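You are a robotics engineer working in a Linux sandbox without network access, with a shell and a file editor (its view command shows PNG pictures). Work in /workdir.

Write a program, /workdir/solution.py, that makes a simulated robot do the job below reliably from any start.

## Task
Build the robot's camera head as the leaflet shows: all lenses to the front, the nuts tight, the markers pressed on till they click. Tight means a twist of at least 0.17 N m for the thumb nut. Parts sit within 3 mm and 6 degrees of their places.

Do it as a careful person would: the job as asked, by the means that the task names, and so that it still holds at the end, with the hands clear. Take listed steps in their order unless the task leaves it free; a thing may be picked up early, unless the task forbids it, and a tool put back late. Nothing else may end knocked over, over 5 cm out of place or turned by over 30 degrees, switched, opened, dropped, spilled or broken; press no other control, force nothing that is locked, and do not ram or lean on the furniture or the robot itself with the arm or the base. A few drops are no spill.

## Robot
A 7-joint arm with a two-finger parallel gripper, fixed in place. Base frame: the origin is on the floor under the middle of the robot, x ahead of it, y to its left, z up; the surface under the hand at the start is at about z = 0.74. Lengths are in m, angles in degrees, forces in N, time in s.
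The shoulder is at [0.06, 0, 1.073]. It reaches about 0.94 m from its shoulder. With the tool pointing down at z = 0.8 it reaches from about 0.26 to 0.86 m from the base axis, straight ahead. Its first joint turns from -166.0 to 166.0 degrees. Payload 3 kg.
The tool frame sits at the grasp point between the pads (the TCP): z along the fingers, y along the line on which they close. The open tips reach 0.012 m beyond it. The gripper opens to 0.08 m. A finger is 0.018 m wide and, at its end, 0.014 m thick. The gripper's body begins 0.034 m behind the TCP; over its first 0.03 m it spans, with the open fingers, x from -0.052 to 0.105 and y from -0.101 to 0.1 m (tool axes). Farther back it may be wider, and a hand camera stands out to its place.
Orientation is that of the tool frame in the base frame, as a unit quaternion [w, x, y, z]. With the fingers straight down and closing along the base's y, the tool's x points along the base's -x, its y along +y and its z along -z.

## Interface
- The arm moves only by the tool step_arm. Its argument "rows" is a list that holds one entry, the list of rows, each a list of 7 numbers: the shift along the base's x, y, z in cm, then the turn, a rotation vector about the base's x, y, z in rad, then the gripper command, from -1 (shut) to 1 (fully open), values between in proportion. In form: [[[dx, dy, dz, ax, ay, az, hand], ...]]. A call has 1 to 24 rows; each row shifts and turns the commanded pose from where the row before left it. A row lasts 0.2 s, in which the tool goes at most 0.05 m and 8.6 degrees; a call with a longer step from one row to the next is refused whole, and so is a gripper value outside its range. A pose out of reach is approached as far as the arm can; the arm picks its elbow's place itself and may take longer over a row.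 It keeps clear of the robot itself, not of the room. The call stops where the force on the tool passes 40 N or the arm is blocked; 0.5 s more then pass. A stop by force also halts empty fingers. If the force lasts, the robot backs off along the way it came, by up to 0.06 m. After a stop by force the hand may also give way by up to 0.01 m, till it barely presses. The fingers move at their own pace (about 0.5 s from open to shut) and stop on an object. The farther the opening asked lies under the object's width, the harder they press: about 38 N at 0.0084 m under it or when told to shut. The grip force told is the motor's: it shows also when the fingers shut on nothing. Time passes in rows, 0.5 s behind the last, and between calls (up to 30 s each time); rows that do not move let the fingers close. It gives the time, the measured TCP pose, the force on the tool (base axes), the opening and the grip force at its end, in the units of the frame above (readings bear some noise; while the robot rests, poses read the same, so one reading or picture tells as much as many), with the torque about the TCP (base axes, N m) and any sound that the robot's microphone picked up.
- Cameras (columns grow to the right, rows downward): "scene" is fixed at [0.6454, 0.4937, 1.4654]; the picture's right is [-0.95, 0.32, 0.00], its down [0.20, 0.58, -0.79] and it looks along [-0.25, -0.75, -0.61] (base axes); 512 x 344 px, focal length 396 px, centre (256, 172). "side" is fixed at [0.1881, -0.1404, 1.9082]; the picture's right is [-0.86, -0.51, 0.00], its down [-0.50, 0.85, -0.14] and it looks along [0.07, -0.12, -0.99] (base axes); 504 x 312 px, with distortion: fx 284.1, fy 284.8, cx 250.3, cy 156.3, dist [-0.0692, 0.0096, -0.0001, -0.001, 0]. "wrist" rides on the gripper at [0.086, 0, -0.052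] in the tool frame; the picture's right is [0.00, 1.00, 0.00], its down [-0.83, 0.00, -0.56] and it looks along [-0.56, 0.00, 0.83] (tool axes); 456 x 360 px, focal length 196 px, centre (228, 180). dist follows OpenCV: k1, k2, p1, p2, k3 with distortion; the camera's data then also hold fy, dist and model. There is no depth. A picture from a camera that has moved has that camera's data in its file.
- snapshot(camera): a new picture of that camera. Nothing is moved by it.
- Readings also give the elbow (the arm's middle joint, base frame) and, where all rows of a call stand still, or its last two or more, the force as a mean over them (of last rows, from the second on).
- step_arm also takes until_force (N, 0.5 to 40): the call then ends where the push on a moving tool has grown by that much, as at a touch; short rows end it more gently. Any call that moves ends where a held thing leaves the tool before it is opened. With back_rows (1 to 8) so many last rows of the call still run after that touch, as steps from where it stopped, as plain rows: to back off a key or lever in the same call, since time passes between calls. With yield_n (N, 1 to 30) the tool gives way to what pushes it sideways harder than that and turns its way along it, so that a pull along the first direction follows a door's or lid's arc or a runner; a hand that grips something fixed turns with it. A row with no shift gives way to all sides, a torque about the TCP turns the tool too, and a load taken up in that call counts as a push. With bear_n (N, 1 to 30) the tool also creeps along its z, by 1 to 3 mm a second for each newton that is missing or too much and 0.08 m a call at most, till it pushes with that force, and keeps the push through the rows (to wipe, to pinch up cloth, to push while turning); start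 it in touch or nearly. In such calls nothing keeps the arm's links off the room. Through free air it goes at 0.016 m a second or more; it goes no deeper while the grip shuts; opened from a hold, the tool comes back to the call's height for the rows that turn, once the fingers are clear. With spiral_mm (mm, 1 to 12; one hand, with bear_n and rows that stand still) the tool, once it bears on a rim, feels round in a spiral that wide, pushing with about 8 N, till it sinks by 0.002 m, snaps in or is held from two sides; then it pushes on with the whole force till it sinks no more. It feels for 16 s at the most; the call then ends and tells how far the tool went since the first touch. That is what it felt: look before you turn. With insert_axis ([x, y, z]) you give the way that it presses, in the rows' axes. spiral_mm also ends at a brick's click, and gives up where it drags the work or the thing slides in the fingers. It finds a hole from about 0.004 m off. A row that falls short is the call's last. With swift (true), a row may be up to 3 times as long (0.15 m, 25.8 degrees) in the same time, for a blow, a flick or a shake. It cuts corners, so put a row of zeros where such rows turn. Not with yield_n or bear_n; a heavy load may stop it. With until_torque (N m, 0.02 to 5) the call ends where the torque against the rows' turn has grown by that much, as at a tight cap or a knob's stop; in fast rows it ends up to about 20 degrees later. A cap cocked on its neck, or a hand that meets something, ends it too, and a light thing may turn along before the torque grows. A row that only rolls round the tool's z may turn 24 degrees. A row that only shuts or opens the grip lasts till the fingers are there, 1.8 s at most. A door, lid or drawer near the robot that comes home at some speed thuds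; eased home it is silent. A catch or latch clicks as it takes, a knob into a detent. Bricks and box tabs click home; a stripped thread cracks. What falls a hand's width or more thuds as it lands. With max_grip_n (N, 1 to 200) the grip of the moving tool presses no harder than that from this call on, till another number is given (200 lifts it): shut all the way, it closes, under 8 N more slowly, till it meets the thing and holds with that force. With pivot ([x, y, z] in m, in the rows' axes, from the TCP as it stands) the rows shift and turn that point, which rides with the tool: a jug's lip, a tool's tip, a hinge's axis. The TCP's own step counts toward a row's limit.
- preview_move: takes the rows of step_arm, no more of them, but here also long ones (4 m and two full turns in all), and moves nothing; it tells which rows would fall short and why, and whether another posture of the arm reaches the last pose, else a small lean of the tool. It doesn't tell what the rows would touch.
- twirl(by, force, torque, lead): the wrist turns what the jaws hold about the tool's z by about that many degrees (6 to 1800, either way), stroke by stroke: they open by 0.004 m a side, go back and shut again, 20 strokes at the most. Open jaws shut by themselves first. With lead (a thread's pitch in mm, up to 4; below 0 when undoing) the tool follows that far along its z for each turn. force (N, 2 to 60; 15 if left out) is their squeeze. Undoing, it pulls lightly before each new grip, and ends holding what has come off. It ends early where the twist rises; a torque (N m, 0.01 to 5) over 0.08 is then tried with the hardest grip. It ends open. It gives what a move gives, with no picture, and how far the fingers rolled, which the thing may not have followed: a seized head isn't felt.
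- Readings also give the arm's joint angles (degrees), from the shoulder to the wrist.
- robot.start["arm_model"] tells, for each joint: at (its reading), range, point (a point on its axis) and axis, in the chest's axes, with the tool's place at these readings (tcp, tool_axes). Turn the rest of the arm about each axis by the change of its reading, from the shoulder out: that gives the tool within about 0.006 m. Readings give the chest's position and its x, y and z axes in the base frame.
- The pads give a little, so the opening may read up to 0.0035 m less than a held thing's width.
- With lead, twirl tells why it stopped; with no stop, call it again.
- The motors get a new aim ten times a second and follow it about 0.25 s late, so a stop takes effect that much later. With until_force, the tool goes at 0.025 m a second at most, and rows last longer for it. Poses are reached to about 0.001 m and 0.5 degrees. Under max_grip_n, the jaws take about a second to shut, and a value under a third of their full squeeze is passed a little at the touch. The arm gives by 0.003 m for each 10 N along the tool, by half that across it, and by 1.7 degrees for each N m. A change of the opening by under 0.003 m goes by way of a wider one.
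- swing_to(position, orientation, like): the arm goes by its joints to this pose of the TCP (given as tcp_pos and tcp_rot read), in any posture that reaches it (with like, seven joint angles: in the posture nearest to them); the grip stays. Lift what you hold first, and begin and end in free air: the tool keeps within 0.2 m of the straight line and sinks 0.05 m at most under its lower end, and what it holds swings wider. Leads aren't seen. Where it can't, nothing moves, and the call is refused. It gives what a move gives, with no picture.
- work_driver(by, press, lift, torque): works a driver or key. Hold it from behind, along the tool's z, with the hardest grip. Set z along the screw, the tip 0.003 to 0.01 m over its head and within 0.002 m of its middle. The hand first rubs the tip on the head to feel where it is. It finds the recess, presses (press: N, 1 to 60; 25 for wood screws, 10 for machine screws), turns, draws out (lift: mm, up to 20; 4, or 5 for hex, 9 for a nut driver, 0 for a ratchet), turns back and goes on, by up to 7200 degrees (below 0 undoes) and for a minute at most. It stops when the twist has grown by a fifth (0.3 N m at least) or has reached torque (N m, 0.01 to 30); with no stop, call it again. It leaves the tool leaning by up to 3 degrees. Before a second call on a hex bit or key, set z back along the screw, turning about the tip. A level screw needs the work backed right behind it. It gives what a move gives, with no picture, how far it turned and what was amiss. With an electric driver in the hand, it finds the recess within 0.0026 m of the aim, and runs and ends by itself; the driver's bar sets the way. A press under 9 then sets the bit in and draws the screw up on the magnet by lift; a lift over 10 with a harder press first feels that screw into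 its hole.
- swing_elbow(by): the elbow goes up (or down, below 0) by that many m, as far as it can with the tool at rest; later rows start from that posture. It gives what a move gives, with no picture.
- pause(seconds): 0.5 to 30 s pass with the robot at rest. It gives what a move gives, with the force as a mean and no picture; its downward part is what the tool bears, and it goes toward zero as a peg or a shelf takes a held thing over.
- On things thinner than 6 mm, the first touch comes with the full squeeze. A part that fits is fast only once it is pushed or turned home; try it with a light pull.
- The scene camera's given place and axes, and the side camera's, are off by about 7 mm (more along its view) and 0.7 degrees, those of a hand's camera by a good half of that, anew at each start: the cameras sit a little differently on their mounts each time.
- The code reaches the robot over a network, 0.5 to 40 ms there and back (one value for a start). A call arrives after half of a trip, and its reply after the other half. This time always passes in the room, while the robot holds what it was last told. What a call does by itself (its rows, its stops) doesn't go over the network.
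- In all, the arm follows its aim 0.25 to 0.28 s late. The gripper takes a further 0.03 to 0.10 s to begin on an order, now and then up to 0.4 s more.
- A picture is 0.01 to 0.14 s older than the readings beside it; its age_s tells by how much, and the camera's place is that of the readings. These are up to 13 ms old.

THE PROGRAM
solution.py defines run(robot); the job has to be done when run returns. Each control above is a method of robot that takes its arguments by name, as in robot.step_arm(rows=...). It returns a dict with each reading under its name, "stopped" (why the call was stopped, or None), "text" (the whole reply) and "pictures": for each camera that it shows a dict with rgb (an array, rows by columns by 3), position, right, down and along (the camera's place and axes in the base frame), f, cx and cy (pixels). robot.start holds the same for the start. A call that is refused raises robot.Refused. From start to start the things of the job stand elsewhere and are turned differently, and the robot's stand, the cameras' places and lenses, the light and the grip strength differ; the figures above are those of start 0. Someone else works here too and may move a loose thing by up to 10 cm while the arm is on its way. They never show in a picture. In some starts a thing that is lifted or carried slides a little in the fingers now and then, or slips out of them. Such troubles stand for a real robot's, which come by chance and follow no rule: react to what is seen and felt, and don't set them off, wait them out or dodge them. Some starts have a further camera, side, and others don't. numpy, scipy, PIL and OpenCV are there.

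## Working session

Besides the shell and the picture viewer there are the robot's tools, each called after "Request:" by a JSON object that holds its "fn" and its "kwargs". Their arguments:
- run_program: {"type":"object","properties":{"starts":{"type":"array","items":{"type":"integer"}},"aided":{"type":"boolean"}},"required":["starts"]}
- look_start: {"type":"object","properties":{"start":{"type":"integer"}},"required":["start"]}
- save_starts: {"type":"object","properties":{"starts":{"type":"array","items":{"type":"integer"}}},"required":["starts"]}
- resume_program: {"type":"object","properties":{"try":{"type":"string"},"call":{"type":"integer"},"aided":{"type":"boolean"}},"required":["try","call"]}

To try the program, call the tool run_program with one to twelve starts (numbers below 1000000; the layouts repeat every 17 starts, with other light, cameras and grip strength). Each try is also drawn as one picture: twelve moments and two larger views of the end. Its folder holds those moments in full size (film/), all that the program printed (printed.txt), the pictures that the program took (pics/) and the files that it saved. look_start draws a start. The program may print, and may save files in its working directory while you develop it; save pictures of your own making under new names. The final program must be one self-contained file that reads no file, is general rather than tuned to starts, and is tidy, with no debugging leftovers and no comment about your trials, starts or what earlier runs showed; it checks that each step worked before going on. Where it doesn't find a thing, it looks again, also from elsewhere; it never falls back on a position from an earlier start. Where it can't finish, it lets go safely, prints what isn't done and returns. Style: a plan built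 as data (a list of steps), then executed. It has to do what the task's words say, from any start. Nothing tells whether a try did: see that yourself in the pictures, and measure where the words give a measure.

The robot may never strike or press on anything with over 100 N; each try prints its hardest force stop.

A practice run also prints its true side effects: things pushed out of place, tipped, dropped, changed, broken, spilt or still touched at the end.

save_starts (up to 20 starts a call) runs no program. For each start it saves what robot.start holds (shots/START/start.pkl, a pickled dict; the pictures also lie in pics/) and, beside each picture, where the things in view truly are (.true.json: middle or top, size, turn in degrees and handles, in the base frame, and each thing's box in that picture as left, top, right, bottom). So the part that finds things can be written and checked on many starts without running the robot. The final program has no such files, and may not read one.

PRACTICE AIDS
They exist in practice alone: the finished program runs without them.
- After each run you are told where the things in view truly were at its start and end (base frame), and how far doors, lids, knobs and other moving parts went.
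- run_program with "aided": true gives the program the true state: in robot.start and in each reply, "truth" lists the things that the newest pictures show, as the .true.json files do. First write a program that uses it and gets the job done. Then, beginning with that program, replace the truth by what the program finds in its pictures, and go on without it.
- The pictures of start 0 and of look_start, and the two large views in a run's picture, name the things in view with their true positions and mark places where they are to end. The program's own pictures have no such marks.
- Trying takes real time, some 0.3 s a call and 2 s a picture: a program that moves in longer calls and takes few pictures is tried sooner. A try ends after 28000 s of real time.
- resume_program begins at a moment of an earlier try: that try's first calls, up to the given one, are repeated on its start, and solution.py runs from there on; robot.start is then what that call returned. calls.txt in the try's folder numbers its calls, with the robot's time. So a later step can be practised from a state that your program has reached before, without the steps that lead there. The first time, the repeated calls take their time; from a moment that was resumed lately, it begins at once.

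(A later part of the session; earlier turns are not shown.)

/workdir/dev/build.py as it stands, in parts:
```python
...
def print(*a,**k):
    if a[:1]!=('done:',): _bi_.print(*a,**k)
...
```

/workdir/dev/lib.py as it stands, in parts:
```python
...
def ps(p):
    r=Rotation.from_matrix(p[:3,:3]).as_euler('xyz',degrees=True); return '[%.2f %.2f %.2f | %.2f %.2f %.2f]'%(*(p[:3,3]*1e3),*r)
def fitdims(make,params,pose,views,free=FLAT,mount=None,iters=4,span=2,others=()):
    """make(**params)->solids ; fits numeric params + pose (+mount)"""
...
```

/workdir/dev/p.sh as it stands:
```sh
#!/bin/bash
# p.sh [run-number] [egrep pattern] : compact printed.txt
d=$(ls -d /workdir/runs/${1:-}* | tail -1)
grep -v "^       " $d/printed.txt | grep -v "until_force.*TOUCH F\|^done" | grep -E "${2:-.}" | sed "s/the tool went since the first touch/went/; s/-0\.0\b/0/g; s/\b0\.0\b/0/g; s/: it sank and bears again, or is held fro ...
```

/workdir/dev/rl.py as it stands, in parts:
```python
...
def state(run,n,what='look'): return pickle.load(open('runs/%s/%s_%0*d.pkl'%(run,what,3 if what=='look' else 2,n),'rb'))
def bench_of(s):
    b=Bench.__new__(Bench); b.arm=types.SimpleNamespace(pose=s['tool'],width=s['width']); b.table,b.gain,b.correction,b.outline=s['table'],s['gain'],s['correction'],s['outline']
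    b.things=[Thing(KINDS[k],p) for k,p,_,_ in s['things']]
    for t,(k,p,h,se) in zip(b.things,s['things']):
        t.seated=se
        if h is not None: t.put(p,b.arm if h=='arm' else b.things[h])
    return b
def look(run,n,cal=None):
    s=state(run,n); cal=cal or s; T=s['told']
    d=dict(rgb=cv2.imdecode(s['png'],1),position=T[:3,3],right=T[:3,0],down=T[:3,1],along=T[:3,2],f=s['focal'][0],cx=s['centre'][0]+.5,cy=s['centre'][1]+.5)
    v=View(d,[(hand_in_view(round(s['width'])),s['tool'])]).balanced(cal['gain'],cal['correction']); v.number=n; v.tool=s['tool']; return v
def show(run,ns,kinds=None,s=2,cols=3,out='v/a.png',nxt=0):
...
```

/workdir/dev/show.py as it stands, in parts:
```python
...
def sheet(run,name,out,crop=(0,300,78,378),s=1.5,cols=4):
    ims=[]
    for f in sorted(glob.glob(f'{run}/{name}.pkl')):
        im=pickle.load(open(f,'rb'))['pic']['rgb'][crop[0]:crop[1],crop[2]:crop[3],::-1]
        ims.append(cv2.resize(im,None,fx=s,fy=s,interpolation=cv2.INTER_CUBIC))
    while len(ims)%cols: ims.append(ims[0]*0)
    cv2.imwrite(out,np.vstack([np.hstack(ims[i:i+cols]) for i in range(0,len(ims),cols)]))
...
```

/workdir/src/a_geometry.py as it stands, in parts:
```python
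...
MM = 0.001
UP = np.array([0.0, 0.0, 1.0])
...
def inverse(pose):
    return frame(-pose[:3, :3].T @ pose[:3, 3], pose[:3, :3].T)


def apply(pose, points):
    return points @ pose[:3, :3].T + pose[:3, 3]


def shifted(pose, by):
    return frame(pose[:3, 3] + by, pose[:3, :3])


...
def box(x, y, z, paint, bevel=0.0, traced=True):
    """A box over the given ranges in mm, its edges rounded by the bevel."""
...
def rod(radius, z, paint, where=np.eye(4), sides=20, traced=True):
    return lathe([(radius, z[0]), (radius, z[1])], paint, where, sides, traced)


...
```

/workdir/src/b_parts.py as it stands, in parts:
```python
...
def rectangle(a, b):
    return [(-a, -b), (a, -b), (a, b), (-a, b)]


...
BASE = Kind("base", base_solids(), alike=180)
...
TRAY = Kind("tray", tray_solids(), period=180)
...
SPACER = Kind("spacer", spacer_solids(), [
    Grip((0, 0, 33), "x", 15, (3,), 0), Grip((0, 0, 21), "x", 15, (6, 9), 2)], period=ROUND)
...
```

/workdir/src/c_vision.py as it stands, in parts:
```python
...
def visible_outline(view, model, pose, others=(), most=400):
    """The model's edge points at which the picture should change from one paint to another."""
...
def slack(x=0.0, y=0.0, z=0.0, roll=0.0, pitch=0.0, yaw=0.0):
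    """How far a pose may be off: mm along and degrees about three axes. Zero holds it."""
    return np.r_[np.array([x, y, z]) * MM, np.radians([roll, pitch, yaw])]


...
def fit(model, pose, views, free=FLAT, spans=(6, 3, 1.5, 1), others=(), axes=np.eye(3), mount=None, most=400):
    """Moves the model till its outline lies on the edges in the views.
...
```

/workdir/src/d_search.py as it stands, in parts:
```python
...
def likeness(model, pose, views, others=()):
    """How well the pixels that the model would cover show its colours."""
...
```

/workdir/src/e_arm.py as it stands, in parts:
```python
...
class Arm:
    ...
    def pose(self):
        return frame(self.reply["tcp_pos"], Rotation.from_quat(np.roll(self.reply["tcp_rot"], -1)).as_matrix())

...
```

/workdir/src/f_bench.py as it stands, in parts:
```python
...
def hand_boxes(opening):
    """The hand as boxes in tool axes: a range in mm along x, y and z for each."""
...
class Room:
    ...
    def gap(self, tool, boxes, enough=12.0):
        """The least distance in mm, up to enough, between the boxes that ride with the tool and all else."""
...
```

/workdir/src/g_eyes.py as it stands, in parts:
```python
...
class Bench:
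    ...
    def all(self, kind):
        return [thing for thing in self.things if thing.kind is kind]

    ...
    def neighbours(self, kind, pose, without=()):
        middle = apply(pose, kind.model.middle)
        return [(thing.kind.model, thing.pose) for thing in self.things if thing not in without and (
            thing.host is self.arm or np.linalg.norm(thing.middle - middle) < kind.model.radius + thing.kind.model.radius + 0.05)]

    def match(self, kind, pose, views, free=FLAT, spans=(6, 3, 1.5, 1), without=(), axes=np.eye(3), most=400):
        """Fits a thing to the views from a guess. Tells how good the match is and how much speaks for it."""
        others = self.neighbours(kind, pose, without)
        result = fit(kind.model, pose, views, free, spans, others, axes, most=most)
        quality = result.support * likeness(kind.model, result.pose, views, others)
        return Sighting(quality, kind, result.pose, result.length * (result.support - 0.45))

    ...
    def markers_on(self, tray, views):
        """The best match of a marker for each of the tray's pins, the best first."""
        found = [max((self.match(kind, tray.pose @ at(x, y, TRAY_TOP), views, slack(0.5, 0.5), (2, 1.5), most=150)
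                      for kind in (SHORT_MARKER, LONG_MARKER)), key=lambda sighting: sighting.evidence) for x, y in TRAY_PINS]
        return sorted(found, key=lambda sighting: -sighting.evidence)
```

Request:
{"fn": "run_program", "kwargs": {"starts": [1,2,3,6], "aided": true}}

```text
start 1: the program ran to its end; ended at 1330 s after 441 calls; force stops 0; side effects: none; picture: runs/020_start1/film.png
truly, at the start (base frame, m): head base middle [0.534, 0.01, 0.793], turned 168.0 degrees; blue camera middle [0.565, 0.148, 0.756], turned -64.0 degrees; blue camera middle [0.53, 0.245, 0.756], turned -69.0 degrees; orange camera middle [0.625, 0.322, 0.757], turned 42.0 degrees; circuit board middle [0.333, 0.206, 0.751], turned 119.0 degrees; spacer middle [0.348, 0.313, 0.761], turned 132.0 degrees; spacer middle [0.499, 0.357, 0.761], turned 164.0 degrees; spacer middle [0.509, 0.143, 0.761], turned 87.0 degrees; spacer middle [0.674, 0.162, 0.761], turned -146.0 degrees; top plate middle [0.613, -0.293, 0.768], turned -107.0 degrees; depth sensor middle [0.569, -0.497, 0.753], turned -24.0 degrees; yellow lamp middle [0.384, -0.352, 0.755], turned -176.0 degrees; yellow lamp middle [0.365, -0.432, 0.755], turned -112.0 degrees; thumb nut middle [0.427, -0.127, 0.747], turned 124.0 degrees; thumb nut middle [0.417, -0.215, 0.747], turned -80.0 degrees; thumb nut middle [0.421, -0.292, 0.747], turned -75.0 degrees
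truly, at the end (base frame, m): head base middle [0.534, 0.01, 0.793], turned 168.0 degrees; blue camera middle [0.48, 0.05, 0.802], turned 167.0 degrees; blue camera middle [0.6, 0.023, 0.802], turned 167.0 degrees; orange camera middle [0.539, 0.03, 0.803], turned 167.0 degrees; circuit board middle [0.527, -0.017, 0.797], turned 167.0 degrees; spacer middle [0.421, 0.002, 0.807], turned -54.0 degrees; spacer middle [0.646, 0.018, 0.807], turned -77.0 degrees; spacer middle [0.436, 0.064, 0.807], turned -149.0 degrees; spacer middle [0.632, -0.045, 0.807], turned -41.0 degrees; top plate middle [0.535, 0.01, 0.836], turned 168.0 degrees; depth sensor middle [0.538, 0.021, 0.847], turned 167.0 degrees; yellow lamp middle [0.617, -0.006, 0.849], turned 168.0 degrees; yellow lamp middle [0.453, 0.03, 0.849], turned 168.0 degrees; thumb nut middle [0.435, 0.065, 0.841], turned -93.0 degrees; thumb nut middle [0.646, 0.018, 0.841], turned 26.0 degrees; thumb nut middle [0.632, -0.044, 0.841], turned 59.0 degrees
]
 401 1256.9   match lamp [95] q 0.66 e 79 d [0.4 0.6 0.0|0.0 0.0 0.5] 
 401 1256.9   match lamp [95] q 0.66 e 78 d [0.0 -0.0 0.0|0.0 0.0 0.0] 
 401 1256.9   match lamp [95] q 0.47 e 38 d [-0.4 -0.0 0.0|0.0 0.0 0.2] 
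 401 1256.9   match lamp [95] q 0.53 e 46 d [-0.0 0.4 0.0|0.0 0.0 0.1] 
 401 1256.9   match lamp [95] q 0.46 e 37 d [0.4 0.0 0.0|0.0 0.0 0.2] 
 403 1262.1   SWING True [384.6 -352.1 935.1|180.0 -6.0 -175.8] [-23.   2. -24. 138.  -5.  44. -46.] [-39.   2.  -7. 138.  -6.  44. -46.]
 405 1268.0   match lamp [96] q 0.71 e 63 d [-0.3 -0.1 0.0|0.0 0.0 0.4] 
 409 1271.2   match lamp [97] q 0.74 e 70 d [-1.0 1.1 0.0|0.0 0.0 -1.0] 
 409 1271.2   match lamp [97] q 0.93 e 109 d [-1.6 -0.1 -1.0|-0.1 5.2 0.3] 
 410 1272.7   picked lamp cost 11 lean 6 w 24.4 local [-2.7 -2.2 26.4|179.8 -5.9 1.1] hold [1.5 0.1 1.1|0.2 -5.2 -0.3]
 414 1281.9   match lamp [98] q 0.96 e 108 d [-0.6 -0.5 -0.8|-0.0 2.8 0.1] 
 414 1281.9   match top plate [98] q 0.58 e 89 d [0.0 0.0 0.0|0.0 0.0 0.1] 
 416 1285.1   CALL step_arm {'until_force': 4} | stopped in row 5: TOUCH F [-0.1, -0.5, 0.4] T [0.0, 0.0, 0.01] z 861.5 w 24.4
 416 1285.1   lower short 0.81 F [-0.1, -0.5, 0.4] off [-0.3 -0.0 0.8|0.0 0.4 0.1]
 419 1288.1   match top plate [99] q 0.41 e 56 d [-0.2 0.1 0.0|0.0 0.0 0.1] 
done: left lamp
 419 1288.1 STEP 19 right lamp
 423 1298.9   match lamp [100] q 0.67 e 80 d [0.6 0.2 0.0|0.0 0.0 2.9] 
 423 1298.9   match lamp [100] q 0.67 e 80 d [-0.0 -0.0 0.0|0.0 0.0 0.1] 
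 423 1298.9   match lamp [100] q 0.47 e 38 d [-0.2 -0.0 0.0|0.0 0.0 0.0] 
 423 1298.9   match lamp [100] q 0.53 e 44 d [-0.0 0.2 0.0|0.0 0.0 0.0] 
 423 1298.9   match lamp [100] q 0.46 e 36 d [0.2 0.0 0.0|0.0 0.0 -0.0] 
 427 1310.1   match lamp [101] q 0.77 e 78 d [-0.8 -0.2 0.0|0.0 0.0 0.8] 
 431 1313.4   match lamp [102] q 0.79 e 79 d [-0.3 0.4 0.0|0.0 0.0 -1.4] 
 431 1313.4   match lamp [102] q 0.91 e 102 d [-1.4 -0.0 -1.1|0.1 2.4 0.5] 
 432 1314.9   picked lamp cost 10 lean 0 w 24.3 local [-0.3 -1.9 25.5|179.9 0.1 1.3] hold [1.3 0.0 1.1|-0.1 -2.5 -0.5]
 436 1324.3   match lamp [103] q 0.90 e 103 d [-0.3 0.0 -0.4|0.1 0.6 0.3] 
 436 1324.3   match top plate [103] q 0.61 e 75 d [0.3 -0.0 0.0|0.0 0.0 -0.2] 
 438 1327.6   CALL step_arm {'until_force': 4} | stopped in row 6: TOUCH F [-0.6, -0.1, 1.4] T [-0.02, 0.04, -0.01] z 860.2 w 24.3
 438 1327.6   lower short 1.02 F [-0.6, -0.1, 1.4] off [0.3 -0.0 1.0|-0.3 0.1 -0.1]
 441 1330.3   match top plate [104] q 0.54 e 59 d [-0.2 -0.3 0.0|0.0 0.0 0.1] 
done: right lamp

start 2: the program ran to its end; ended at 76 s after 48 calls; force stops 0; side effects: none; picture: runs/020_start2/film.png
truly, at the start (base frame, m): head base middle [0.442, 0.537, 0.793], turned -32.0 degrees; blue camera middle [0.328, 0.69, 0.756], turned -50.0 degrees; blue camera middle [0.269, 0.754, 0.756], turned -79.0 degrees; orange camera middle [0.212, 0.84, 0.757], turned -20.0 degrees; circuit board middle [0.031, 0.765, 0.751], turned 87.0 degrees; spacer middle [0.129, 0.455, 0.761], turned 87.0 degrees; spacer middle [0.285, 0.505, 0.761], turned -62.0 degrees; spacer middle [0.179, 0.428, 0.761], turned 51.0 degrees; spacer middle [0.063, 0.585, 0.761], turned -20.0 degrees; top plate middle [0.644, 0.332, 0.768], turned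 -56.0 degrees; depth sensor middle [0.328, 0.391, 0.753], turned -173.0 degrees; yellow lamp middle [0.578, 0.058, 0.755], turned -28.0 degrees; yellow lamp middle [0.423, 0.313, 0.755], turned -66.0 degrees; thumb nut middle [0.353, 0.306, 0.747], turned -100.0 degrees; thumb nut middle [0.507, 0.304, 0.747], turned 31.0 degrees; thumb nut middle [0.536, 0.255, 0.747], turned -62.0 degrees
truly, at the end (base frame, m): head base middle [0.442, 0.537, 0.793], turned -32.0 degrees; blue camera middle [0.328, 0.69, 0.756], turned -50.0 degrees; blue camera middle [0.269, 0.754, 0.756], turned -79.0 degrees; orange camera middle [0.212, 0.84, 0.757], turned -20.0 degrees; circuit board middle [0.031, 0.765, 0.751], turned 87.0 degrees; spacer middle [0.129, 0.455, 0.761], turned 87.0 degrees; spacer middle [0.285, 0.505, 0.761], turned -62.0 degrees; spacer middle [0.179, 0.428, 0.761], turned 51.0 degrees; spacer middle [0.063, 0.585, 0.761], turned -20.0 degrees; top plate middle [0.644, 0.332, 0.768], turned -56.0 degrees; depth sensor middle [0.328, 0.391, 0.753], turned -173.0 degrees; yellow lamp middle [0.578, 0.058, 0.755], turned -28.0 degrees; yellow lamp middle [0.423, 0.313, 0.755], turned -66.0 degrees; thumb nut middle [0.353, 0.306, 0.747], turned -100.0 degrees; thumb nut middle [0.507, 0.304, 0.747], turned 31.0 degrees; thumb nut middle [0.536, 0.255, 0.747], turned -62.0 degrees
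  36   58.4   match tray [17] q 0.82 e 217 d [-0.3 0.8 0.0|0.0 0.0 -0.1] 
  40   62.4   match tray [18] q 0.88 e 238 d [-0.0 -1.0 0.0|0.0 0.0 0.0] 
  44   67.8   match tray [19] q 0.76 e 190 d [0.3 0.9 0.0|0.0 0.0 -0.1] 
  48   76.1   match tray [20] q 0.81 e 212 d [0.1 -1.4 0.0|0.0 0.0 0.2] 
  48   76.1 MISHAP the markers are not on their tray
Traceback (most recent call last):
  File "solution.py", line 1578, in run
    try: _run(robot)
         ~~~~^^^^^^^
  File "solution.py", line 1512, in run
    worker.survey([LEAFLET, BASE, TRAY, PLATE_ON_STAND, *parts])
    ~~~~~~~~~~~~~^^^^^^^^^^^^^^^^^^^^^^^^^^^^^^^^^^^^^^^^^^^^^^^
  File "solution.py", line 1540, in g
    r=f(self,*a,**k)
  File "solution.py", line 1289, in survey
    return self.sort_out()
           ~~~~~~~~~~~~~^^
  File "solution.py", line 1306, in sort_out
    raise Mishap("the markers are not on their tray")
<run_path>.Mishap: the markers are not on their tray

start 3: the program ran to its end; ended at 254 s after 158 calls; force stops 2, the hardest at 40 N; side effects: ch base is still touched; picture: runs/020_start3/film.png
truly, at the start (base frame, m): head base middle [0.481, 0.376, 0.793], turned 37.0 degrees; blue camera middle [0.413, 0.508, 0.756], turned 19.0 degrees; blue camera middle [0.284, 0.615, 0.756], turned -106.0 degrees; orange camera middle [0.42, 0.656, 0.757], turned -71.0 degrees; circuit board middle [0.183, 0.649, 0.751], turned 3.0 degrees; spacer middle [0.293, 0.303, 0.761], turned -148.0 degrees; spacer middle [0.477, 0.579, 0.761], turned -161.0 degrees; spacer middle [0.15, 0.49, 0.761], turned -125.0 degrees; spacer middle [0.476, 0.706, 0.761], turned 79.0 degrees; top plate middle [0.779, 0.227, 0.768], turned -54.0 degrees; depth sensor middle [0.595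, 0.261, 0.753], turned -34.0 degrees; yellow lamp middle [0.563, 0.059, 0.755], turned 50.0 degrees; yellow lamp middle [0.763, 0.106, 0.755], turned -23.0 degrees; thumb nut middle [0.459, 0.159, 0.747], turned -25.0 degrees; thumb nut middle [0.523, 0.13, 0.747], turned -13.0 degrees; thumb nut middle [0.534, 0.21, 0.747], turned -80.0 degrees
truly, at the end (base frame, m): head base middle [0.481, 0.375, 0.793], turned 38.0 degrees; blue camera middle [0.447, 0.316, 0.802], turned 38.0 degrees; blue camera middle [0.546, 0.392, 0.802], turned 38.0 degrees; orange camera middle [0.493, 0.359, 0.803], turned 37.0 degrees; circuit board middle [0.463, 0.397, 0.797], turned 38.0 degrees; spacer middle [0.293, 0.303, 0.761], turned -148.0 degrees; spacer middle [0.415, 0.283, 0.807], turned 1.0 degrees; spacer middle [0.375, 0.335, 0.807], turned 63.0 degrees; spacer middle [0.476, 0.706, 0.761], turned 79.0 degrees; top plate middle [0.779, 0.227, 0.768], turned -54.0 degrees; depth sensor middle [0.595, 0.261, 0.753], turned -34.0 degrees; yellow lamp middle [0.563, 0.059, 0.755], turned 50.0 degrees; yellow lamp middle [0.763, 0.106, 0.755], turned -23.0 degrees; thumb nut middle [0.459, 0.159, 0.747], turned -25.0 degrees; thumb nut middle [0.523, 0.13, 0.747], turned -13.0 degrees; thumb nut middle [0.534, 0.21, 0.747], turned -80.0 degrees
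 -3.3 0.1] 
 142  220.1   picked spacer cost 2 lean 0 w 13.9 local [-0.9 0.0 35.7|-179.8 -0.1 -4.6] hold [0.8 0.1 1.2|0.4 3.3 -0.1]
 144  225.9   SWING True [374.7 336.0 905.6|179.8 -0.1 -177.7] [ 38.   2.   9. 145.   0.  34.  44.] [ 48.   2.  -2. 145.   1.  34.  44.]
 145  225.9   match spacer [41] q 0.81 e 53 d [-0.8 0.2 -0.6|-0.3 -1.7 0.1] 
 145  225.9   match base [41] q 0.62 e 39 d [-0.3 -0.3 0.0|0.0 0.0 0.0] 
 147  228.7   CALL step_arm {'until_force': 4} | stopped in row 4: TOUCH F [-0.1, -1.6, 0.4] T [-0.04, -0.01, 0.02] z 881.3 w 13.8
 147  228.7   lower short 59.34 F [-0.1, -1.6, 0.4] off [-0.4 -0.3 59.3|-0.0 -0.1 -0.1]
 148  239.8   CALL step_arm {'bear_n': 8, 'insert_axis': [0, 0, -1], 'spiral_mm': 4} | the tool went since the first touch: [-0.0003, -0.0022, 0.0] stopped in row 8: it sank and bears again, or is held from two sides F [-0.3, -0.5, 0.3] T [0.03, 0.02, 0.01] z 822.5 w 13.9
 149  240.8   CALL step_arm {'until_force': 4} | stopped in row 2: TOUCH F [-0.8, -2.3, 0.5] T [-0.07, 0.0, -0.02] z 822.8 w 13.9
 149  240.8   lower short 0.84 F [-0.8, -2.3, 0.5] off [-0.0 0.8 0.8|-0.1 0.0 0.3]
 152  243.7   match base [42] q 0.46 e 15 d [-0.3 2.2 0.0|0.0 0.0 0.9] 
done: back left spacer
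 152  243.7 STEP 6 front right spacer
 156  251.5   match spacer [43] q 0.83 e 77 d [1.2 -0.1 0.0|0.0 0.0 66.7] 
 157  253.0   CALL step_arm {} | stops so far: 1, the hardest at 40 N stopped in row 6: the force on the tool passed its limit at 40 N (the readings are from after the stop) F [0.3, -1.3, -0.3] T [0.0, 0.04, 0.02] z 810.3 w 28.9
 158  253.9   CALL step_arm {'until_force': 8} | stops so far: 2, the hardest at 40 N stopped in row 2: the force on the tool passed its limit at 40 N (the readings are from after the stop) F [0.2, 0.3, -0.8] T [-0.01, -0.03, 0.03] z 810.1 w 28.9
 158  253.9 MISHAP the hand met something on its way
Traceback (most recent call last):
  File "solution.py", line 1578, in run
    try: _run(robot)
         ~~~~^^^^^^^
  File "solution.py", line 1514, in run
    worker.fit_part(step)
    ~~~~~~~~~~~~~~~^^^^^^
  File "solution.py", line 1540, in g
    r=f(self,*a,**k)
  File "solution.py", line 1470, in fit_part
    goal = self.pick(thing, goals)
  File "solution.py", line 1540, in g
    r=f(self,*a,**k)
  File "solution.py", line 1360, in pick
    self.glide(tool)
    ~~~~~~~~~~^^^^^^
  File "solution.py", line 1205, in glide
    raise Mishap("the hand met something on its way")
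<run_path>.Mishap: the hand met something on its way

start 6: the program ran to its end; ended at 73 s after 47 calls; force stops 0; side effects: none; picture: runs/020_start6/film.png
truly, at the start (base frame, m): head base middle [0.601, 0.408, 0.793], turned -128.0 degrees; blue camera middle [0.546, 0.595, 0.756], turned 120.0 degrees; blue camera middle [0.519, 0.494, 0.756], turned -43.0 degrees; orange camera middle [0.478, 0.731, 0.757], turned -69.0 degrees; circuit board middle [0.214, 0.57, 0.751], turned -124.0 degrees; spacer middle [0.287, 0.531, 0.761], turned -89.0 degrees; spacer middle [0.367, 0.711, 0.761], turned -32.0 degrees; spacer middle [0.4, 0.663, 0.761], turned 100.0 degrees; spacer middle [0.373, 0.515, 0.761], turned -130.0 degrees; top plate middle [0.861, 0.205, 0.768], turned -49.0 degrees; depth sensor middle [0.459, 0.244, 0.753], turned -44.0 degrees; yellow lamp middle [0.72, -0.047, 0.755], turned -165.0 degrees; yellow lamp middle [0.761, 0.372, 0.755], turned 163.0 degrees; thumb nut middle [0.645, 0.22, 0.747], turned 61.0 degrees; thumb nut middle [0.563, 0.153, 0.747], turned 66.0 degrees; thumb nut middle [0.727, 0.104, 0.747], turned -32.0 degrees
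truly, at the end (base frame, m): head base middle [0.601, 0.408, 0.793], turned -128.0 degrees; blue camera middle [0.546, 0.595, 0.756], turned 120.0 degrees; blue camera middle [0.519, 0.494, 0.756], turned -43.0 degrees; orange camera middle [0.478, 0.731, 0.757], turned -69.0 degrees; circuit board middle [0.214, 0.57, 0.751], turned -124.0 degrees; spacer middle [0.287, 0.531, 0.761], turned -89.0 degrees; spacer middle [0.367, 0.711, 0.761], turned -32.0 degrees; spacer middle [0.4, 0.663, 0.761], turned 100.0 degrees; spacer middle [0.373, 0.515, 0.761], turned -130.0 degrees; top plate middle [0.861, 0.205, 0.768], turned -49.0 degrees; depth sensor middle [0.459, 0.244, 0.753], turned -44.0 degrees; yellow lamp middle [0.72, -0.047, 0.755], turned -165.0 degrees; yellow lamp middle [0.761, 0.372, 0.755], turned 163.0 degrees; thumb nut middle [0.645, 0.22, 0.747], turned 61.0 degrees; thumb nut middle [0.563, 0.153, 0.747], turned 66.0 degrees; thumb nut middle [0.727, 0.104, 0.747], turned -32.0 degrees
  35   55.7   match tray [17] q 0.73 e 183 d [0.1 0.3 0.0|0.0 0.0 -0.1] 
  39   59.6   match tray [18] q 0.82 e 219 d [0.2 0.0 0.0|0.0 0.0 0.1] 
  43   65.2   match tray [19] q 0.86 e 248 d [-0.4 -0.5 0.0|0.0 0.0 -0.0] 
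  47   73.4   match tray [20] q 0.81 e 219 d [-0.0 0.1 0.0|0.0 0.0 -0.0] 
  47   73.4 MISHAP the markers are not on their tray
Traceback (most recent call last):
  File "solution.py", line 1578, in run
    try: _run(robot)
         ~~~~^^^^^^^
  File "solution.py", line 1512, in run
    worker.survey([LEAFLET, BASE, TRAY, PLATE_ON_STAND, *parts])
    ~~~~~~~~~~~~~^^^^^^^^^^^^^^^^^^^^^^^^^^^^^^^^^^^^^^^^^^^^^^^
  File "solution.py", line 1540, in g
    r=f(self,*a,**k)
  File "solution.py", line 1289, in survey
    return self.sort_out()
           ~~~~~~~~~~~~~^^
  File "solution.py", line 1306, in sort_out
    raise Mishap("the markers are not on their tray")
<run_path>.Mishap: the markers are not on their tray
```

```bash
cd /workdir; cat > /tmp/a.py <<'E'
exec(open('dev/rl.py').read())
import os
f=sorted(glob.glob('runs/020_start1/film/*')); print([os.path.basename(x) for x in f][-4:])
def raw(r,n,s=1.5):
    return cv2.resize(look(r,n).raw.astype('u1')[...,::-1],None,fx=s,fy=s,interpolation=cv2.INTER_CUBIC)
show('020_start3',[43],s=1.5,cols=1,out='/tmp/b.png')
cv2.imwrite('v/a.png',np.vstack([np.hstack([raw('020_start1',104),raw('020_start1',94),cv2.imread('/tmp/b.png')]),np.hstack([raw('020_start2',17),raw('020_start2',19),raw('020_start6',17)])]))
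for r in ('020_start2','020_start6'):
    s=state(r,20); b=bench_of(s); tray=b.all(TRAY)[0]
    for ns in ([17],[17,18],[18,19],[19,20]):
        print(r,ns,[(x.kind.name[0],round(x.quality,2),round(x.evidence)) for x in b.markers_on(tray,[look(r,n) for n in ns])])
E
python /tmp/a.py; dev/p.sh 020_start1 "bear|twirl|short|STEP" 150 | sed -n '/STEP 13/,$p' | grep -v match
```

```text
['08_380s.png', '09_674s.png', '10_1093s.png', '11_1330s.png']
020_start2 [17] [('l', np.float64(0.83), 84), ('s', np.float64(0.88), 65), ('l', np.float64(0.62), 43), ('s', np.float64(0.01), -43), ('s', np.float64(0.07), -44), ('s', np.float64(0.01), -45), ('s', np.float64(0.01), -47), ('s', np.float64(0.02), -49)]
020_start2 [17, 18] [('l', np.float64(0.74), 140), ('s', np.float64(0.85), 127), ('l', np.float64(0.46), 55), ('s', np.float64(0.04), -83), ('s', np.float64(0.05), -84), ('s', np.float64(0.06), -86), ('s', np.float64(0.01), -90), ('s', np.float64(0.05), -92)]
020_start2 [18, 19] [('l', np.float64(0.74), 133), ('s', np.float64(0.81), 115), ('l', np.float64(0.56), 84), ('s', np.float64(0.08), -78), ('s', np.float64(0.04), -84), ('s', np.float64(0.03), -85), ('s', np.float64(0.05), -86), ('s', np.float64(0.0), -99)]
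020_start2 [19, 20] [('l', np.float64(0.71), 132), ('l', np.float64(0.64), 121), ('s', np.float64(0.71), 84), ('s', np.float64(0.05), -77), ('s', np.float64(0.01), -89), ('s', np.float64(0.03), -93), ('s', np.float64(0.02), -93), ('s', np.float64(0.02), -103)]
020_start6 [17] [('l', np.float64(0.77), 77), ('l', np.float64(0.65), 63), ('s', np.float64(0.74), 52), ('s', np.float64(0.07), -42), ('s', np.float64(0.01), -47), ('s', np.float64(0.01), -48), ('s', np.float64(0.01), -50), ('s', np.float64(0.01), -50)]
020_start6 [17, 18] [('l', np.float64(0.77), 152), ('l', np.float64(0.63), 116), ('s', np.float64(0.71), 91), ('s', np.float64(0.08), -85), ('s', np.float64(0.01), -92), ('s', np.float64(0.01), -92), ('s', np.float64(0.01), -96), ('s', np.float64(0.01), -102)]
020_start6 [18, 19] [('l', np.float64(0.8), 156), ('l', np.float64(0.73), 130), ('s', np.float64(0.69), 82), ('s', np.float64(0.1), -77), ('s', np.float64(0.01), -93), ('s', np.float64(0.02), -94), ('s', np.float64(0.01), -95), ('s', np.float64(0.01), -97)]
020_start6 [19, 20] [('l', np.float64(0.76), 147), ('l', np.float64(0.76), 133), ('s', np.float64(0.68), 85), ('s', np.float64(0.09), -72), ('s', np.float64(0.04), -90), ('s', np.float64(0.03), -92), ('s', np.float64(0.02), -98), ('s', np.float64(0.02), -107)]
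 302 1095.6 STEP 13 left short marker
 310 1106.0 picked short marker cost 0 lean 0 w 16.4 local [0.2 0 39.8|-179.8 0.2 171.8] hold [-0.4 0.3 0.7|0.4 -0.9 -0.1]
 315 1113.5 lower short 8.45 F [0.6, 0, -0.4] off [0.4 0.5 8.5|0.3 0.1 0.2]
 316 1115.9 CALL step_arm {'bear_n': 5, 'spiral_mm': 3} | went: [0.0009, 0, -0.0007] heard: snap stopped in row 8 SANK F [2.0, 0.1, -1.6] T [0.03, 0.0
 319 1118.6 STEP 14 right short marker
 327 1130.1 picked short marker cost 0 lean 0 w 17.0 local [-0.7 -0.5 39.0|-179.7 0.4 164.2] hold [0 0.3 0.4|0.7 -0.9 0.1]
 333 1140.0 lower short 2.80 F [0.6, -1.1, 0.7] off [-0.4 0.3 2.8|-0.1 -0.1 -0.1]
 334 1142.1 CALL step_arm {'bear_n': 12, 'insert_axis': [0, 0, -1]} | heard: snap F [-1.9, -3.1, 9.9] T [-0.09, 0.1, -0.03] z 873.2 w 16.5
 337 1145.9 STEP 15 left long marker
 352 1167.6 lower short 8.24 F [-0.5, 0, 1.1] off [0.6 -0.1 8.2|0.1 0 -0.3]
 353 1170.0 CALL step_arm {'bear_n': 5, 'spiral_mm': 3} | went: [0.0003, -0.0007, -0.0007] heard: snap stopped in row 8 SANK F [-0.1, -1.0, 0.1] T [0.
 356 1172.7 STEP 16 right long marker
 370 1196.4 lower short 0.00 F [-1.1, -0.2, -0.7] off [-0.3 0 0|-0.1 0 -0.1]
 373 1199.1 STEP 17 depth sensor
 393 1240.8 lower short 1.47 F [-0.4, -0.4, -0.4] off [-0.4 0.4 1.4|-0.3 -0.1 0]
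 396 1243.5 STEP 18 left lamp
 416 1285.1 lower short 0.81 F [-0.1, -0.5, 0.4] off [-0.3 0 0.8|0 0.4 0.1]
 419 1288.1 STEP 19 right lamp
 438 1327.6 lower short 1.02 F [-0.6, -0.1, 1.4] off [0.3 0 1.0|-0.3 0.1 -0.1]
```

View /workdir/v/a.png

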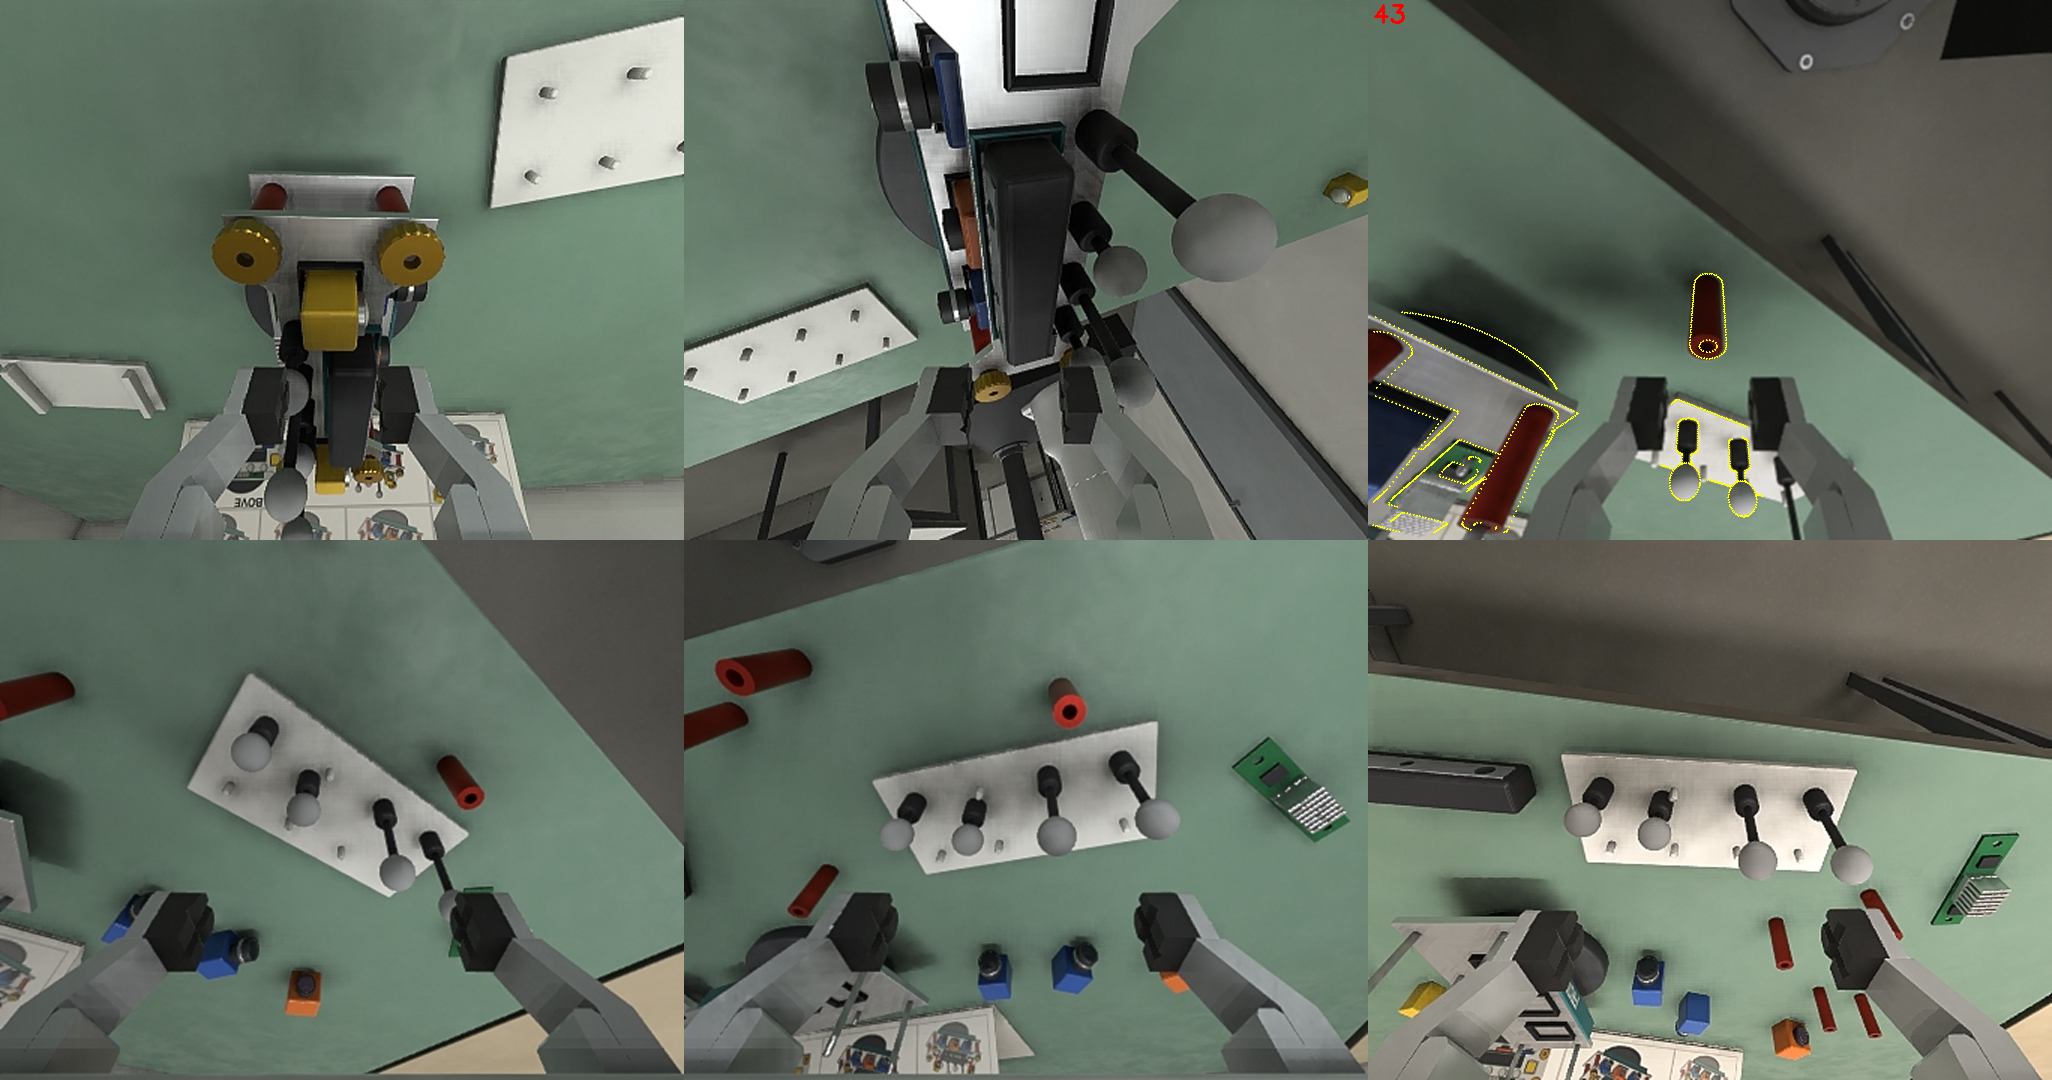

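```bash
cd /workdir && cat > /tmp/a.py <<'E'
exec(open('dev/rl.py').read())
R='020_start3'; s=state(R,43); b=bench_of(s); base=b.all(BASE)[0]
v=look(R,43); m=b.match(BASE,base.pose,[v],without=[base]); print(ps(base.pose),ps(m.pose),m.quality)
tool=s['tool'].copy(); print(ps(tool)); tool[2,3]=.8103
for P in (base.pose,m.pose): print(np.round(apply(inverse(tool)@P,np.array([[-108,32,105.]])*MM)/MM,1))
t=min(b.all(SPACER),key=lambda t:np.linalg.norm(t.middle-tool[:3,3])); print(ps(t.pose),t.seated)
room=b.room(t); print([round(room.gap(shifted(tool,z*MM*UP),hand_boxes(29)),1) for z in (0,-10,-20,-33)])
show(R,[39,41,42],s=1.5)
E
python /tmp/a.py; dev/p.sh 020_start3 . 200 | grep -v "match [a-z]* camera" | sed -n '/STEP 3/,/STEP 6/p'
```

```text
[479.46 376.76 740.87 | 0.00 0.00 37.78] [480.46 375.42 740.87 | 0.00 0.00 38.33] 0.6166396303467682
[291.60 302.80 812.30 | 179.78 -0.42 -96.00]
[[-41.3 -78.8 -36.2]]
[[-39.1 -80.5 -36.2]]
[291.71 302.39 740.87 | 0.00 0.00 39.10] False
[12.0, 12.0, np.float64(8.6), np.float64(6.1)]
 95 144.1 STEP 3 circuit board
 99 152.3 match circuit board [31] q 0.63 e 231 d [0 -0.8 0|0 0 0.1] 
 103 155.6 match circuit board [32] q 0.54 e 163 d [0 -0.5 0|0 0 0.1] 
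 103 155.6 match circuit board [32] q 0.55 e 164 d [0 0.5 0.1|1.8 0 0] 
 104 156.9 picked circuit board cost 7 lean 0 w 31.2 local [0.3 0.1 22.7|179.9 -0.1 89.9] hold [0 -0.5 0|-1.8 0 0]
 108 163.2 match circuit board [33] q 0.48 e 162 d [0.2 0.1 -0.2|1.8 0 -0.1] 
 108 163.2 match base [33] q 0.60 e 119 d [-0.2 -0.6 0|0 0 -0.4] 
 110 165.9 lower short 11.00 F [-0.1, -0.8, 1.3] off [-0.4 0.4 11.0|-0.1 -0.2 0.2]
 111 173.2 CALL step_arm {'bear_n': 8, 'spiral_mm': 4} | went: [-0.0009, -0.0004, 0] stopped in row 8 SANK F [1.2, 1.2, 0.5] T [0.03, -0.02, -0.01] z 809.9 w 31.2
 112 174.2 lower short 0.20 F [0.4, 0, 1.2] off [0.3 -1.2 0.2|-0.1 -0.2 0.2]
 115 176.8 match base [34] q 0.61 e 117 d [0.3 0.1 0|0 0 0] 
 115 176.8 STEP 4 front left spacer
 119 184.3 match spacer [35] q 0.84 e 74 d [1.1 0.8 0|0 0 -4.8] 
 123 187.6 match spacer [36] q 0.87 e 61 d [0 0.2 0|0 0 12.1] 
 123 187.6 match spacer [36] q 0.90 e 64 d [0.2 0.2 -0.6|-1.6 1.5 -0.1] 
 124 189.0 picked spacer cost 2 lean 0 w 14.2 local [-1.8 0.2 35.8|179.9 -0.2 -132.3] hold [-0.3 -0.2 0.6|1.6 -1.5 0]
 127 195.6 match spacer [37] q 0.82 e 54 d [-0.2 -1.0 -0.2|-2.0 1.5 0] 
 127 195.6 match base [37] q 0.71 e 153 d [0.8 0.7 0|0 0 -0.2] 
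 130 204.2 lower short 0.34 F [-0.7, -0.2, 0.2] off [-0.5 0.7 0.3|-0.2 0.3 0]
 133 206.8 match base [38] q 0.66 e 152 d [-0.6 -0.2 0|0 0 0] 
 133 206.8 STEP 5 back left spacer
 137 214.7 match spacer [39] q 0.26 e -29 d [-0.1 0.1 0|0 0 -1.7] 
 141 218.7 match spacer [40] q 0.71 e 39 d [-0.6 0.3 0|0 0 -10.5] 
 141 218.7 match spacer [40] q 0.81 e 52 d [-0.7 -0.1 -1.3|-0.4 -3.3 0.1] 
 142 220.1 picked spacer cost 2 lean 0 w 13.9 local [-0.9 0 35.7|-179.8 -0.1 -4.6] hold [0.8 0.1 1.2|0.4 3.3 -0.1]
 144 225.9 SWING True [374.7 336.0 905.6|179.8 -0.1 -177.7] [ 38. 2. 9. 145. 0. 34. 44.] [ 48. 2. -2. 145. 1. 34. 44.]
 145 225.9 match spacer [41] q 0.81 e 53 d [-0.8 0.2 -0.6|-0.3 -1.7 0.1] 
 145 225.9 match base [41] q 0.62 e 39 d [-0.3 -0.3 0|0 0 0] 
 147 228.7 lower short 59.34 F [-0.1, -1.6, 0.4] off [-0.4 -0.3 59.3|0 -0.1 -0.1]
 148 239.8 CALL step_arm {'bear_n': 8, 'spiral_mm': 4} | went: [-0.0003, -0.0022, 0] stopped in row 8 SANK F [-0.3, -0.5, 0.3] T [0.03, 0.02, 0.01] z 822.5 w 13.9
 149 240.8 lower short 0.84 F [-0.8, -2.3, 0.5] off [0 0.8 0.8|-0.1 0 0.3]
 152 243.7 match base [42] q 0.46 e 15 d [-0.3 2.2 0|0 0 0.9] 
 152 243.7 STEP 6 front right spacer
```

View /workdir/v/a.png

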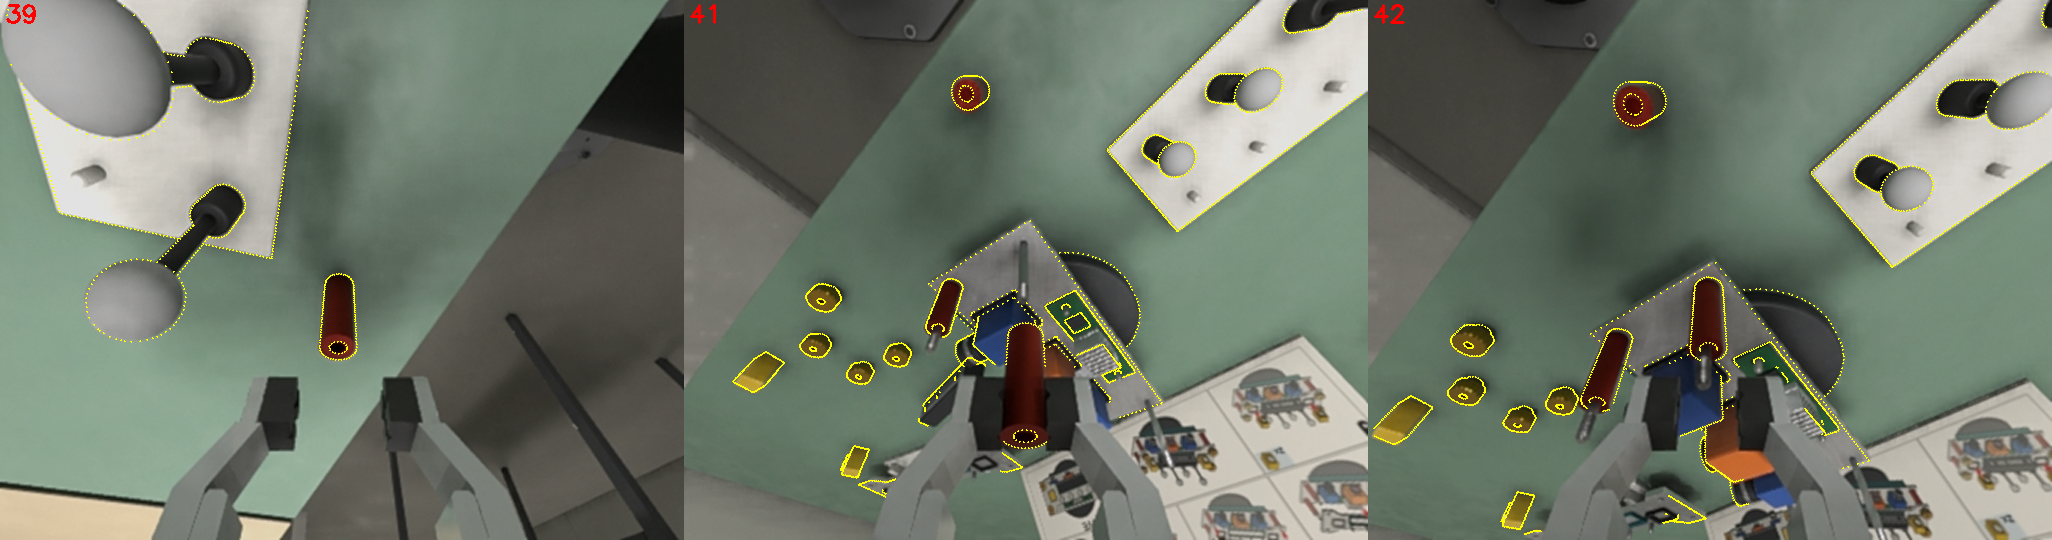

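```bash
cd /workdir; cat > /tmp/a.py <<'E'
exec(open('dev/rl.py').read())
# per-feature residuals of the base with z held at truth
for R in ('020_start1','020_start2','020_start3','020_start6'):
    N=len(glob.glob('runs/%s/look_*'%R)); S=state(R,min(N,20)); b=bench_of(S); base=b.all(BASE)[0].pose.copy()
    n0=18 if R[-1]=='1' else 16
    V=[look(R,n,S) for n in range(1,n0+1)]; V=[v for v in V if len(visible_outline(v,BASE.model,base).points)>30]
    print(R,'z %.2f'%(base[2,3]*1e3),ps(S['correction']),np.round(S['gain'],2))
    base[2,3]=.74
    def mk(a,bb,deck,fr,fh,w,rim,sx,sz,sy,pd):
        s=sheet(rectangle(a,bb),(deck-6,deck),'metal')+[rod(fr,(0,fh),'foot',sides=40),rod(25,(14,40),'foot',traced=False),box((-sx,sx),(-sy,-44),(sz,45.9),'teal')]
        for x,width in ((-62,31.8),(0,37.8),(62,31.8)):
            A,B,z=width/2+pd,17.9+pd,(deck,deck+rim); y=-16; W=w-pd
            s+=[box((x-A-W,x+A+W),(y+k*B,y+k*(B+W))[::k],z,'dark') for k in (-1,1)]+[box((x+k*A,x+k*(A+W))[::k],(y-B-W,y+B+W),z,'dark') for k in (-1,1)]
        return s+BASE.model.solids[-6:]
    fitdims(mk,dict(a=120,bb=44,deck=46,fr=74,fh=14,w=2.7,rim=4.7,sx=95,sz=26,sy=48,pd=0),base,V,mount=slack(4,4,4,.6,.6,.6),iters=3); print('   ',ps(inverse(V[0].told)@V[0].pose))
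R='020_start3'; b=bench_of(state(R,39)); v=look(R,39); t=min(b.all(SPACER),key=lambda t:np.linalg.norm(t.middle-v.tool[:3,3]))
for sp in ((8,4,2,1.5,1),(4,2,1.5,1),(2,1.5,1)):
    f=fit(SPACER.model,t.pose,[v],slack(20,20),sp,b.neighbours(SPACER,t.pose,[t])); print(sp,ps(inverse(t.pose)@f.pose),f.support,likeness(SPACER.model,f.pose,[v]))
E
python /tmp/a.py
```

```text
020_start1 z 740.40 [2.91 -1.33 1.79 | -0.14 0.18 0.26] [1.08 1.06 1.07]
a=119.57(0.04) bb=44.46(0.02) deck=46.14(0.05) fr=73.60(0.05) fh=14.92(0.17) w=2.50(0.02) rim=4.92(0.07) sx=94.82(0.15) sz=28.61(0.17) sy=47.60(0.05) pd=0.13(0.02) | pose [533.92 10.14 740.00 | 0.00 0.00 168.07] support 0.93 rms 0.20
    [3.06 -1.46 2.02 | -0.15 0.15 0.24]
020_start2 z 740.82 [3.60 4.89 4.05 | 0.19 -0.10 0.00] [1.24 1.23 1.22]
a=119.50(0.04) bb=44.62(0.02) deck=46.17(0.06) fr=73.77(0.05) fh=14.60(0.17) w=2.45(0.02) rim=4.77(0.07) sx=94.70(0.19) sz=29.18(0.19) sy=47.86(0.04) pd=0.26(0.02) | pose [441.44 537.47 740.00 | 0.00 0.00 -32.51] support 0.91 rms 0.23
    [3.43 4.47 4.56 | 0.14 -0.07 0.03]
020_start3 z 740.87 [-0.13 -5.14 -4.03 | 0.38 0.22 -0.49] [0.92 0.89 0.92]
a=119.64(0.04) bb=44.65(0.02) deck=46.49(0.06) fr=73.71(0.05) fh=14.92(0.18) w=2.35(0.02) rim=4.54(0.07) sx=94.51(0.17) sz=29.96(0.17) sy=48.13(0.05) pd=0.31(0.02) | pose [481.05 375.15 740.00 | 0.00 0.00 37.16] support 0.88 rms 0.24
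    [-0.23 -5.32 -3.64 | 0.38 0.25 -0.49]
020_start6 z 739.41 [2.84 -1.14 6.14 | 0.08 -0.05 0.30] [0.86 0.9  0.92]
a=119.67(0.05) bb=44.51(0.02) deck=46.23(0.06) fr=73.52(0.05) fh=15.24(0.19) w=2.51(0.02) rim=4.85(0.08) sx=94.55(0.15) sz=29.11(0.14) sy=47.81(0.05) pd=0.15(0.03) | pose [601.22 407.33 740.00 | 0.00 0.00 -128.01] support 0.89 rms 0.24
    [2.89 -0.94 5.20 | 0.07 -0.07 0.29]
(8, 4, 2, 1.5, 1) [-0.27 0.39 0.00 | 0.00 0.00 0.00] 0.8626476634441697 0.9138237792985389
(4, 2, 1.5, 1) [-0.28 0.37 0.00 | 0.00 0.00 0.00] 0.8579498955593606 0.91371216285927
(2, 1.5, 1) [-0.27 0.29 0.00 | 0.00 0.00 0.00] 0.8478285869893927 0.9112662013950404
```

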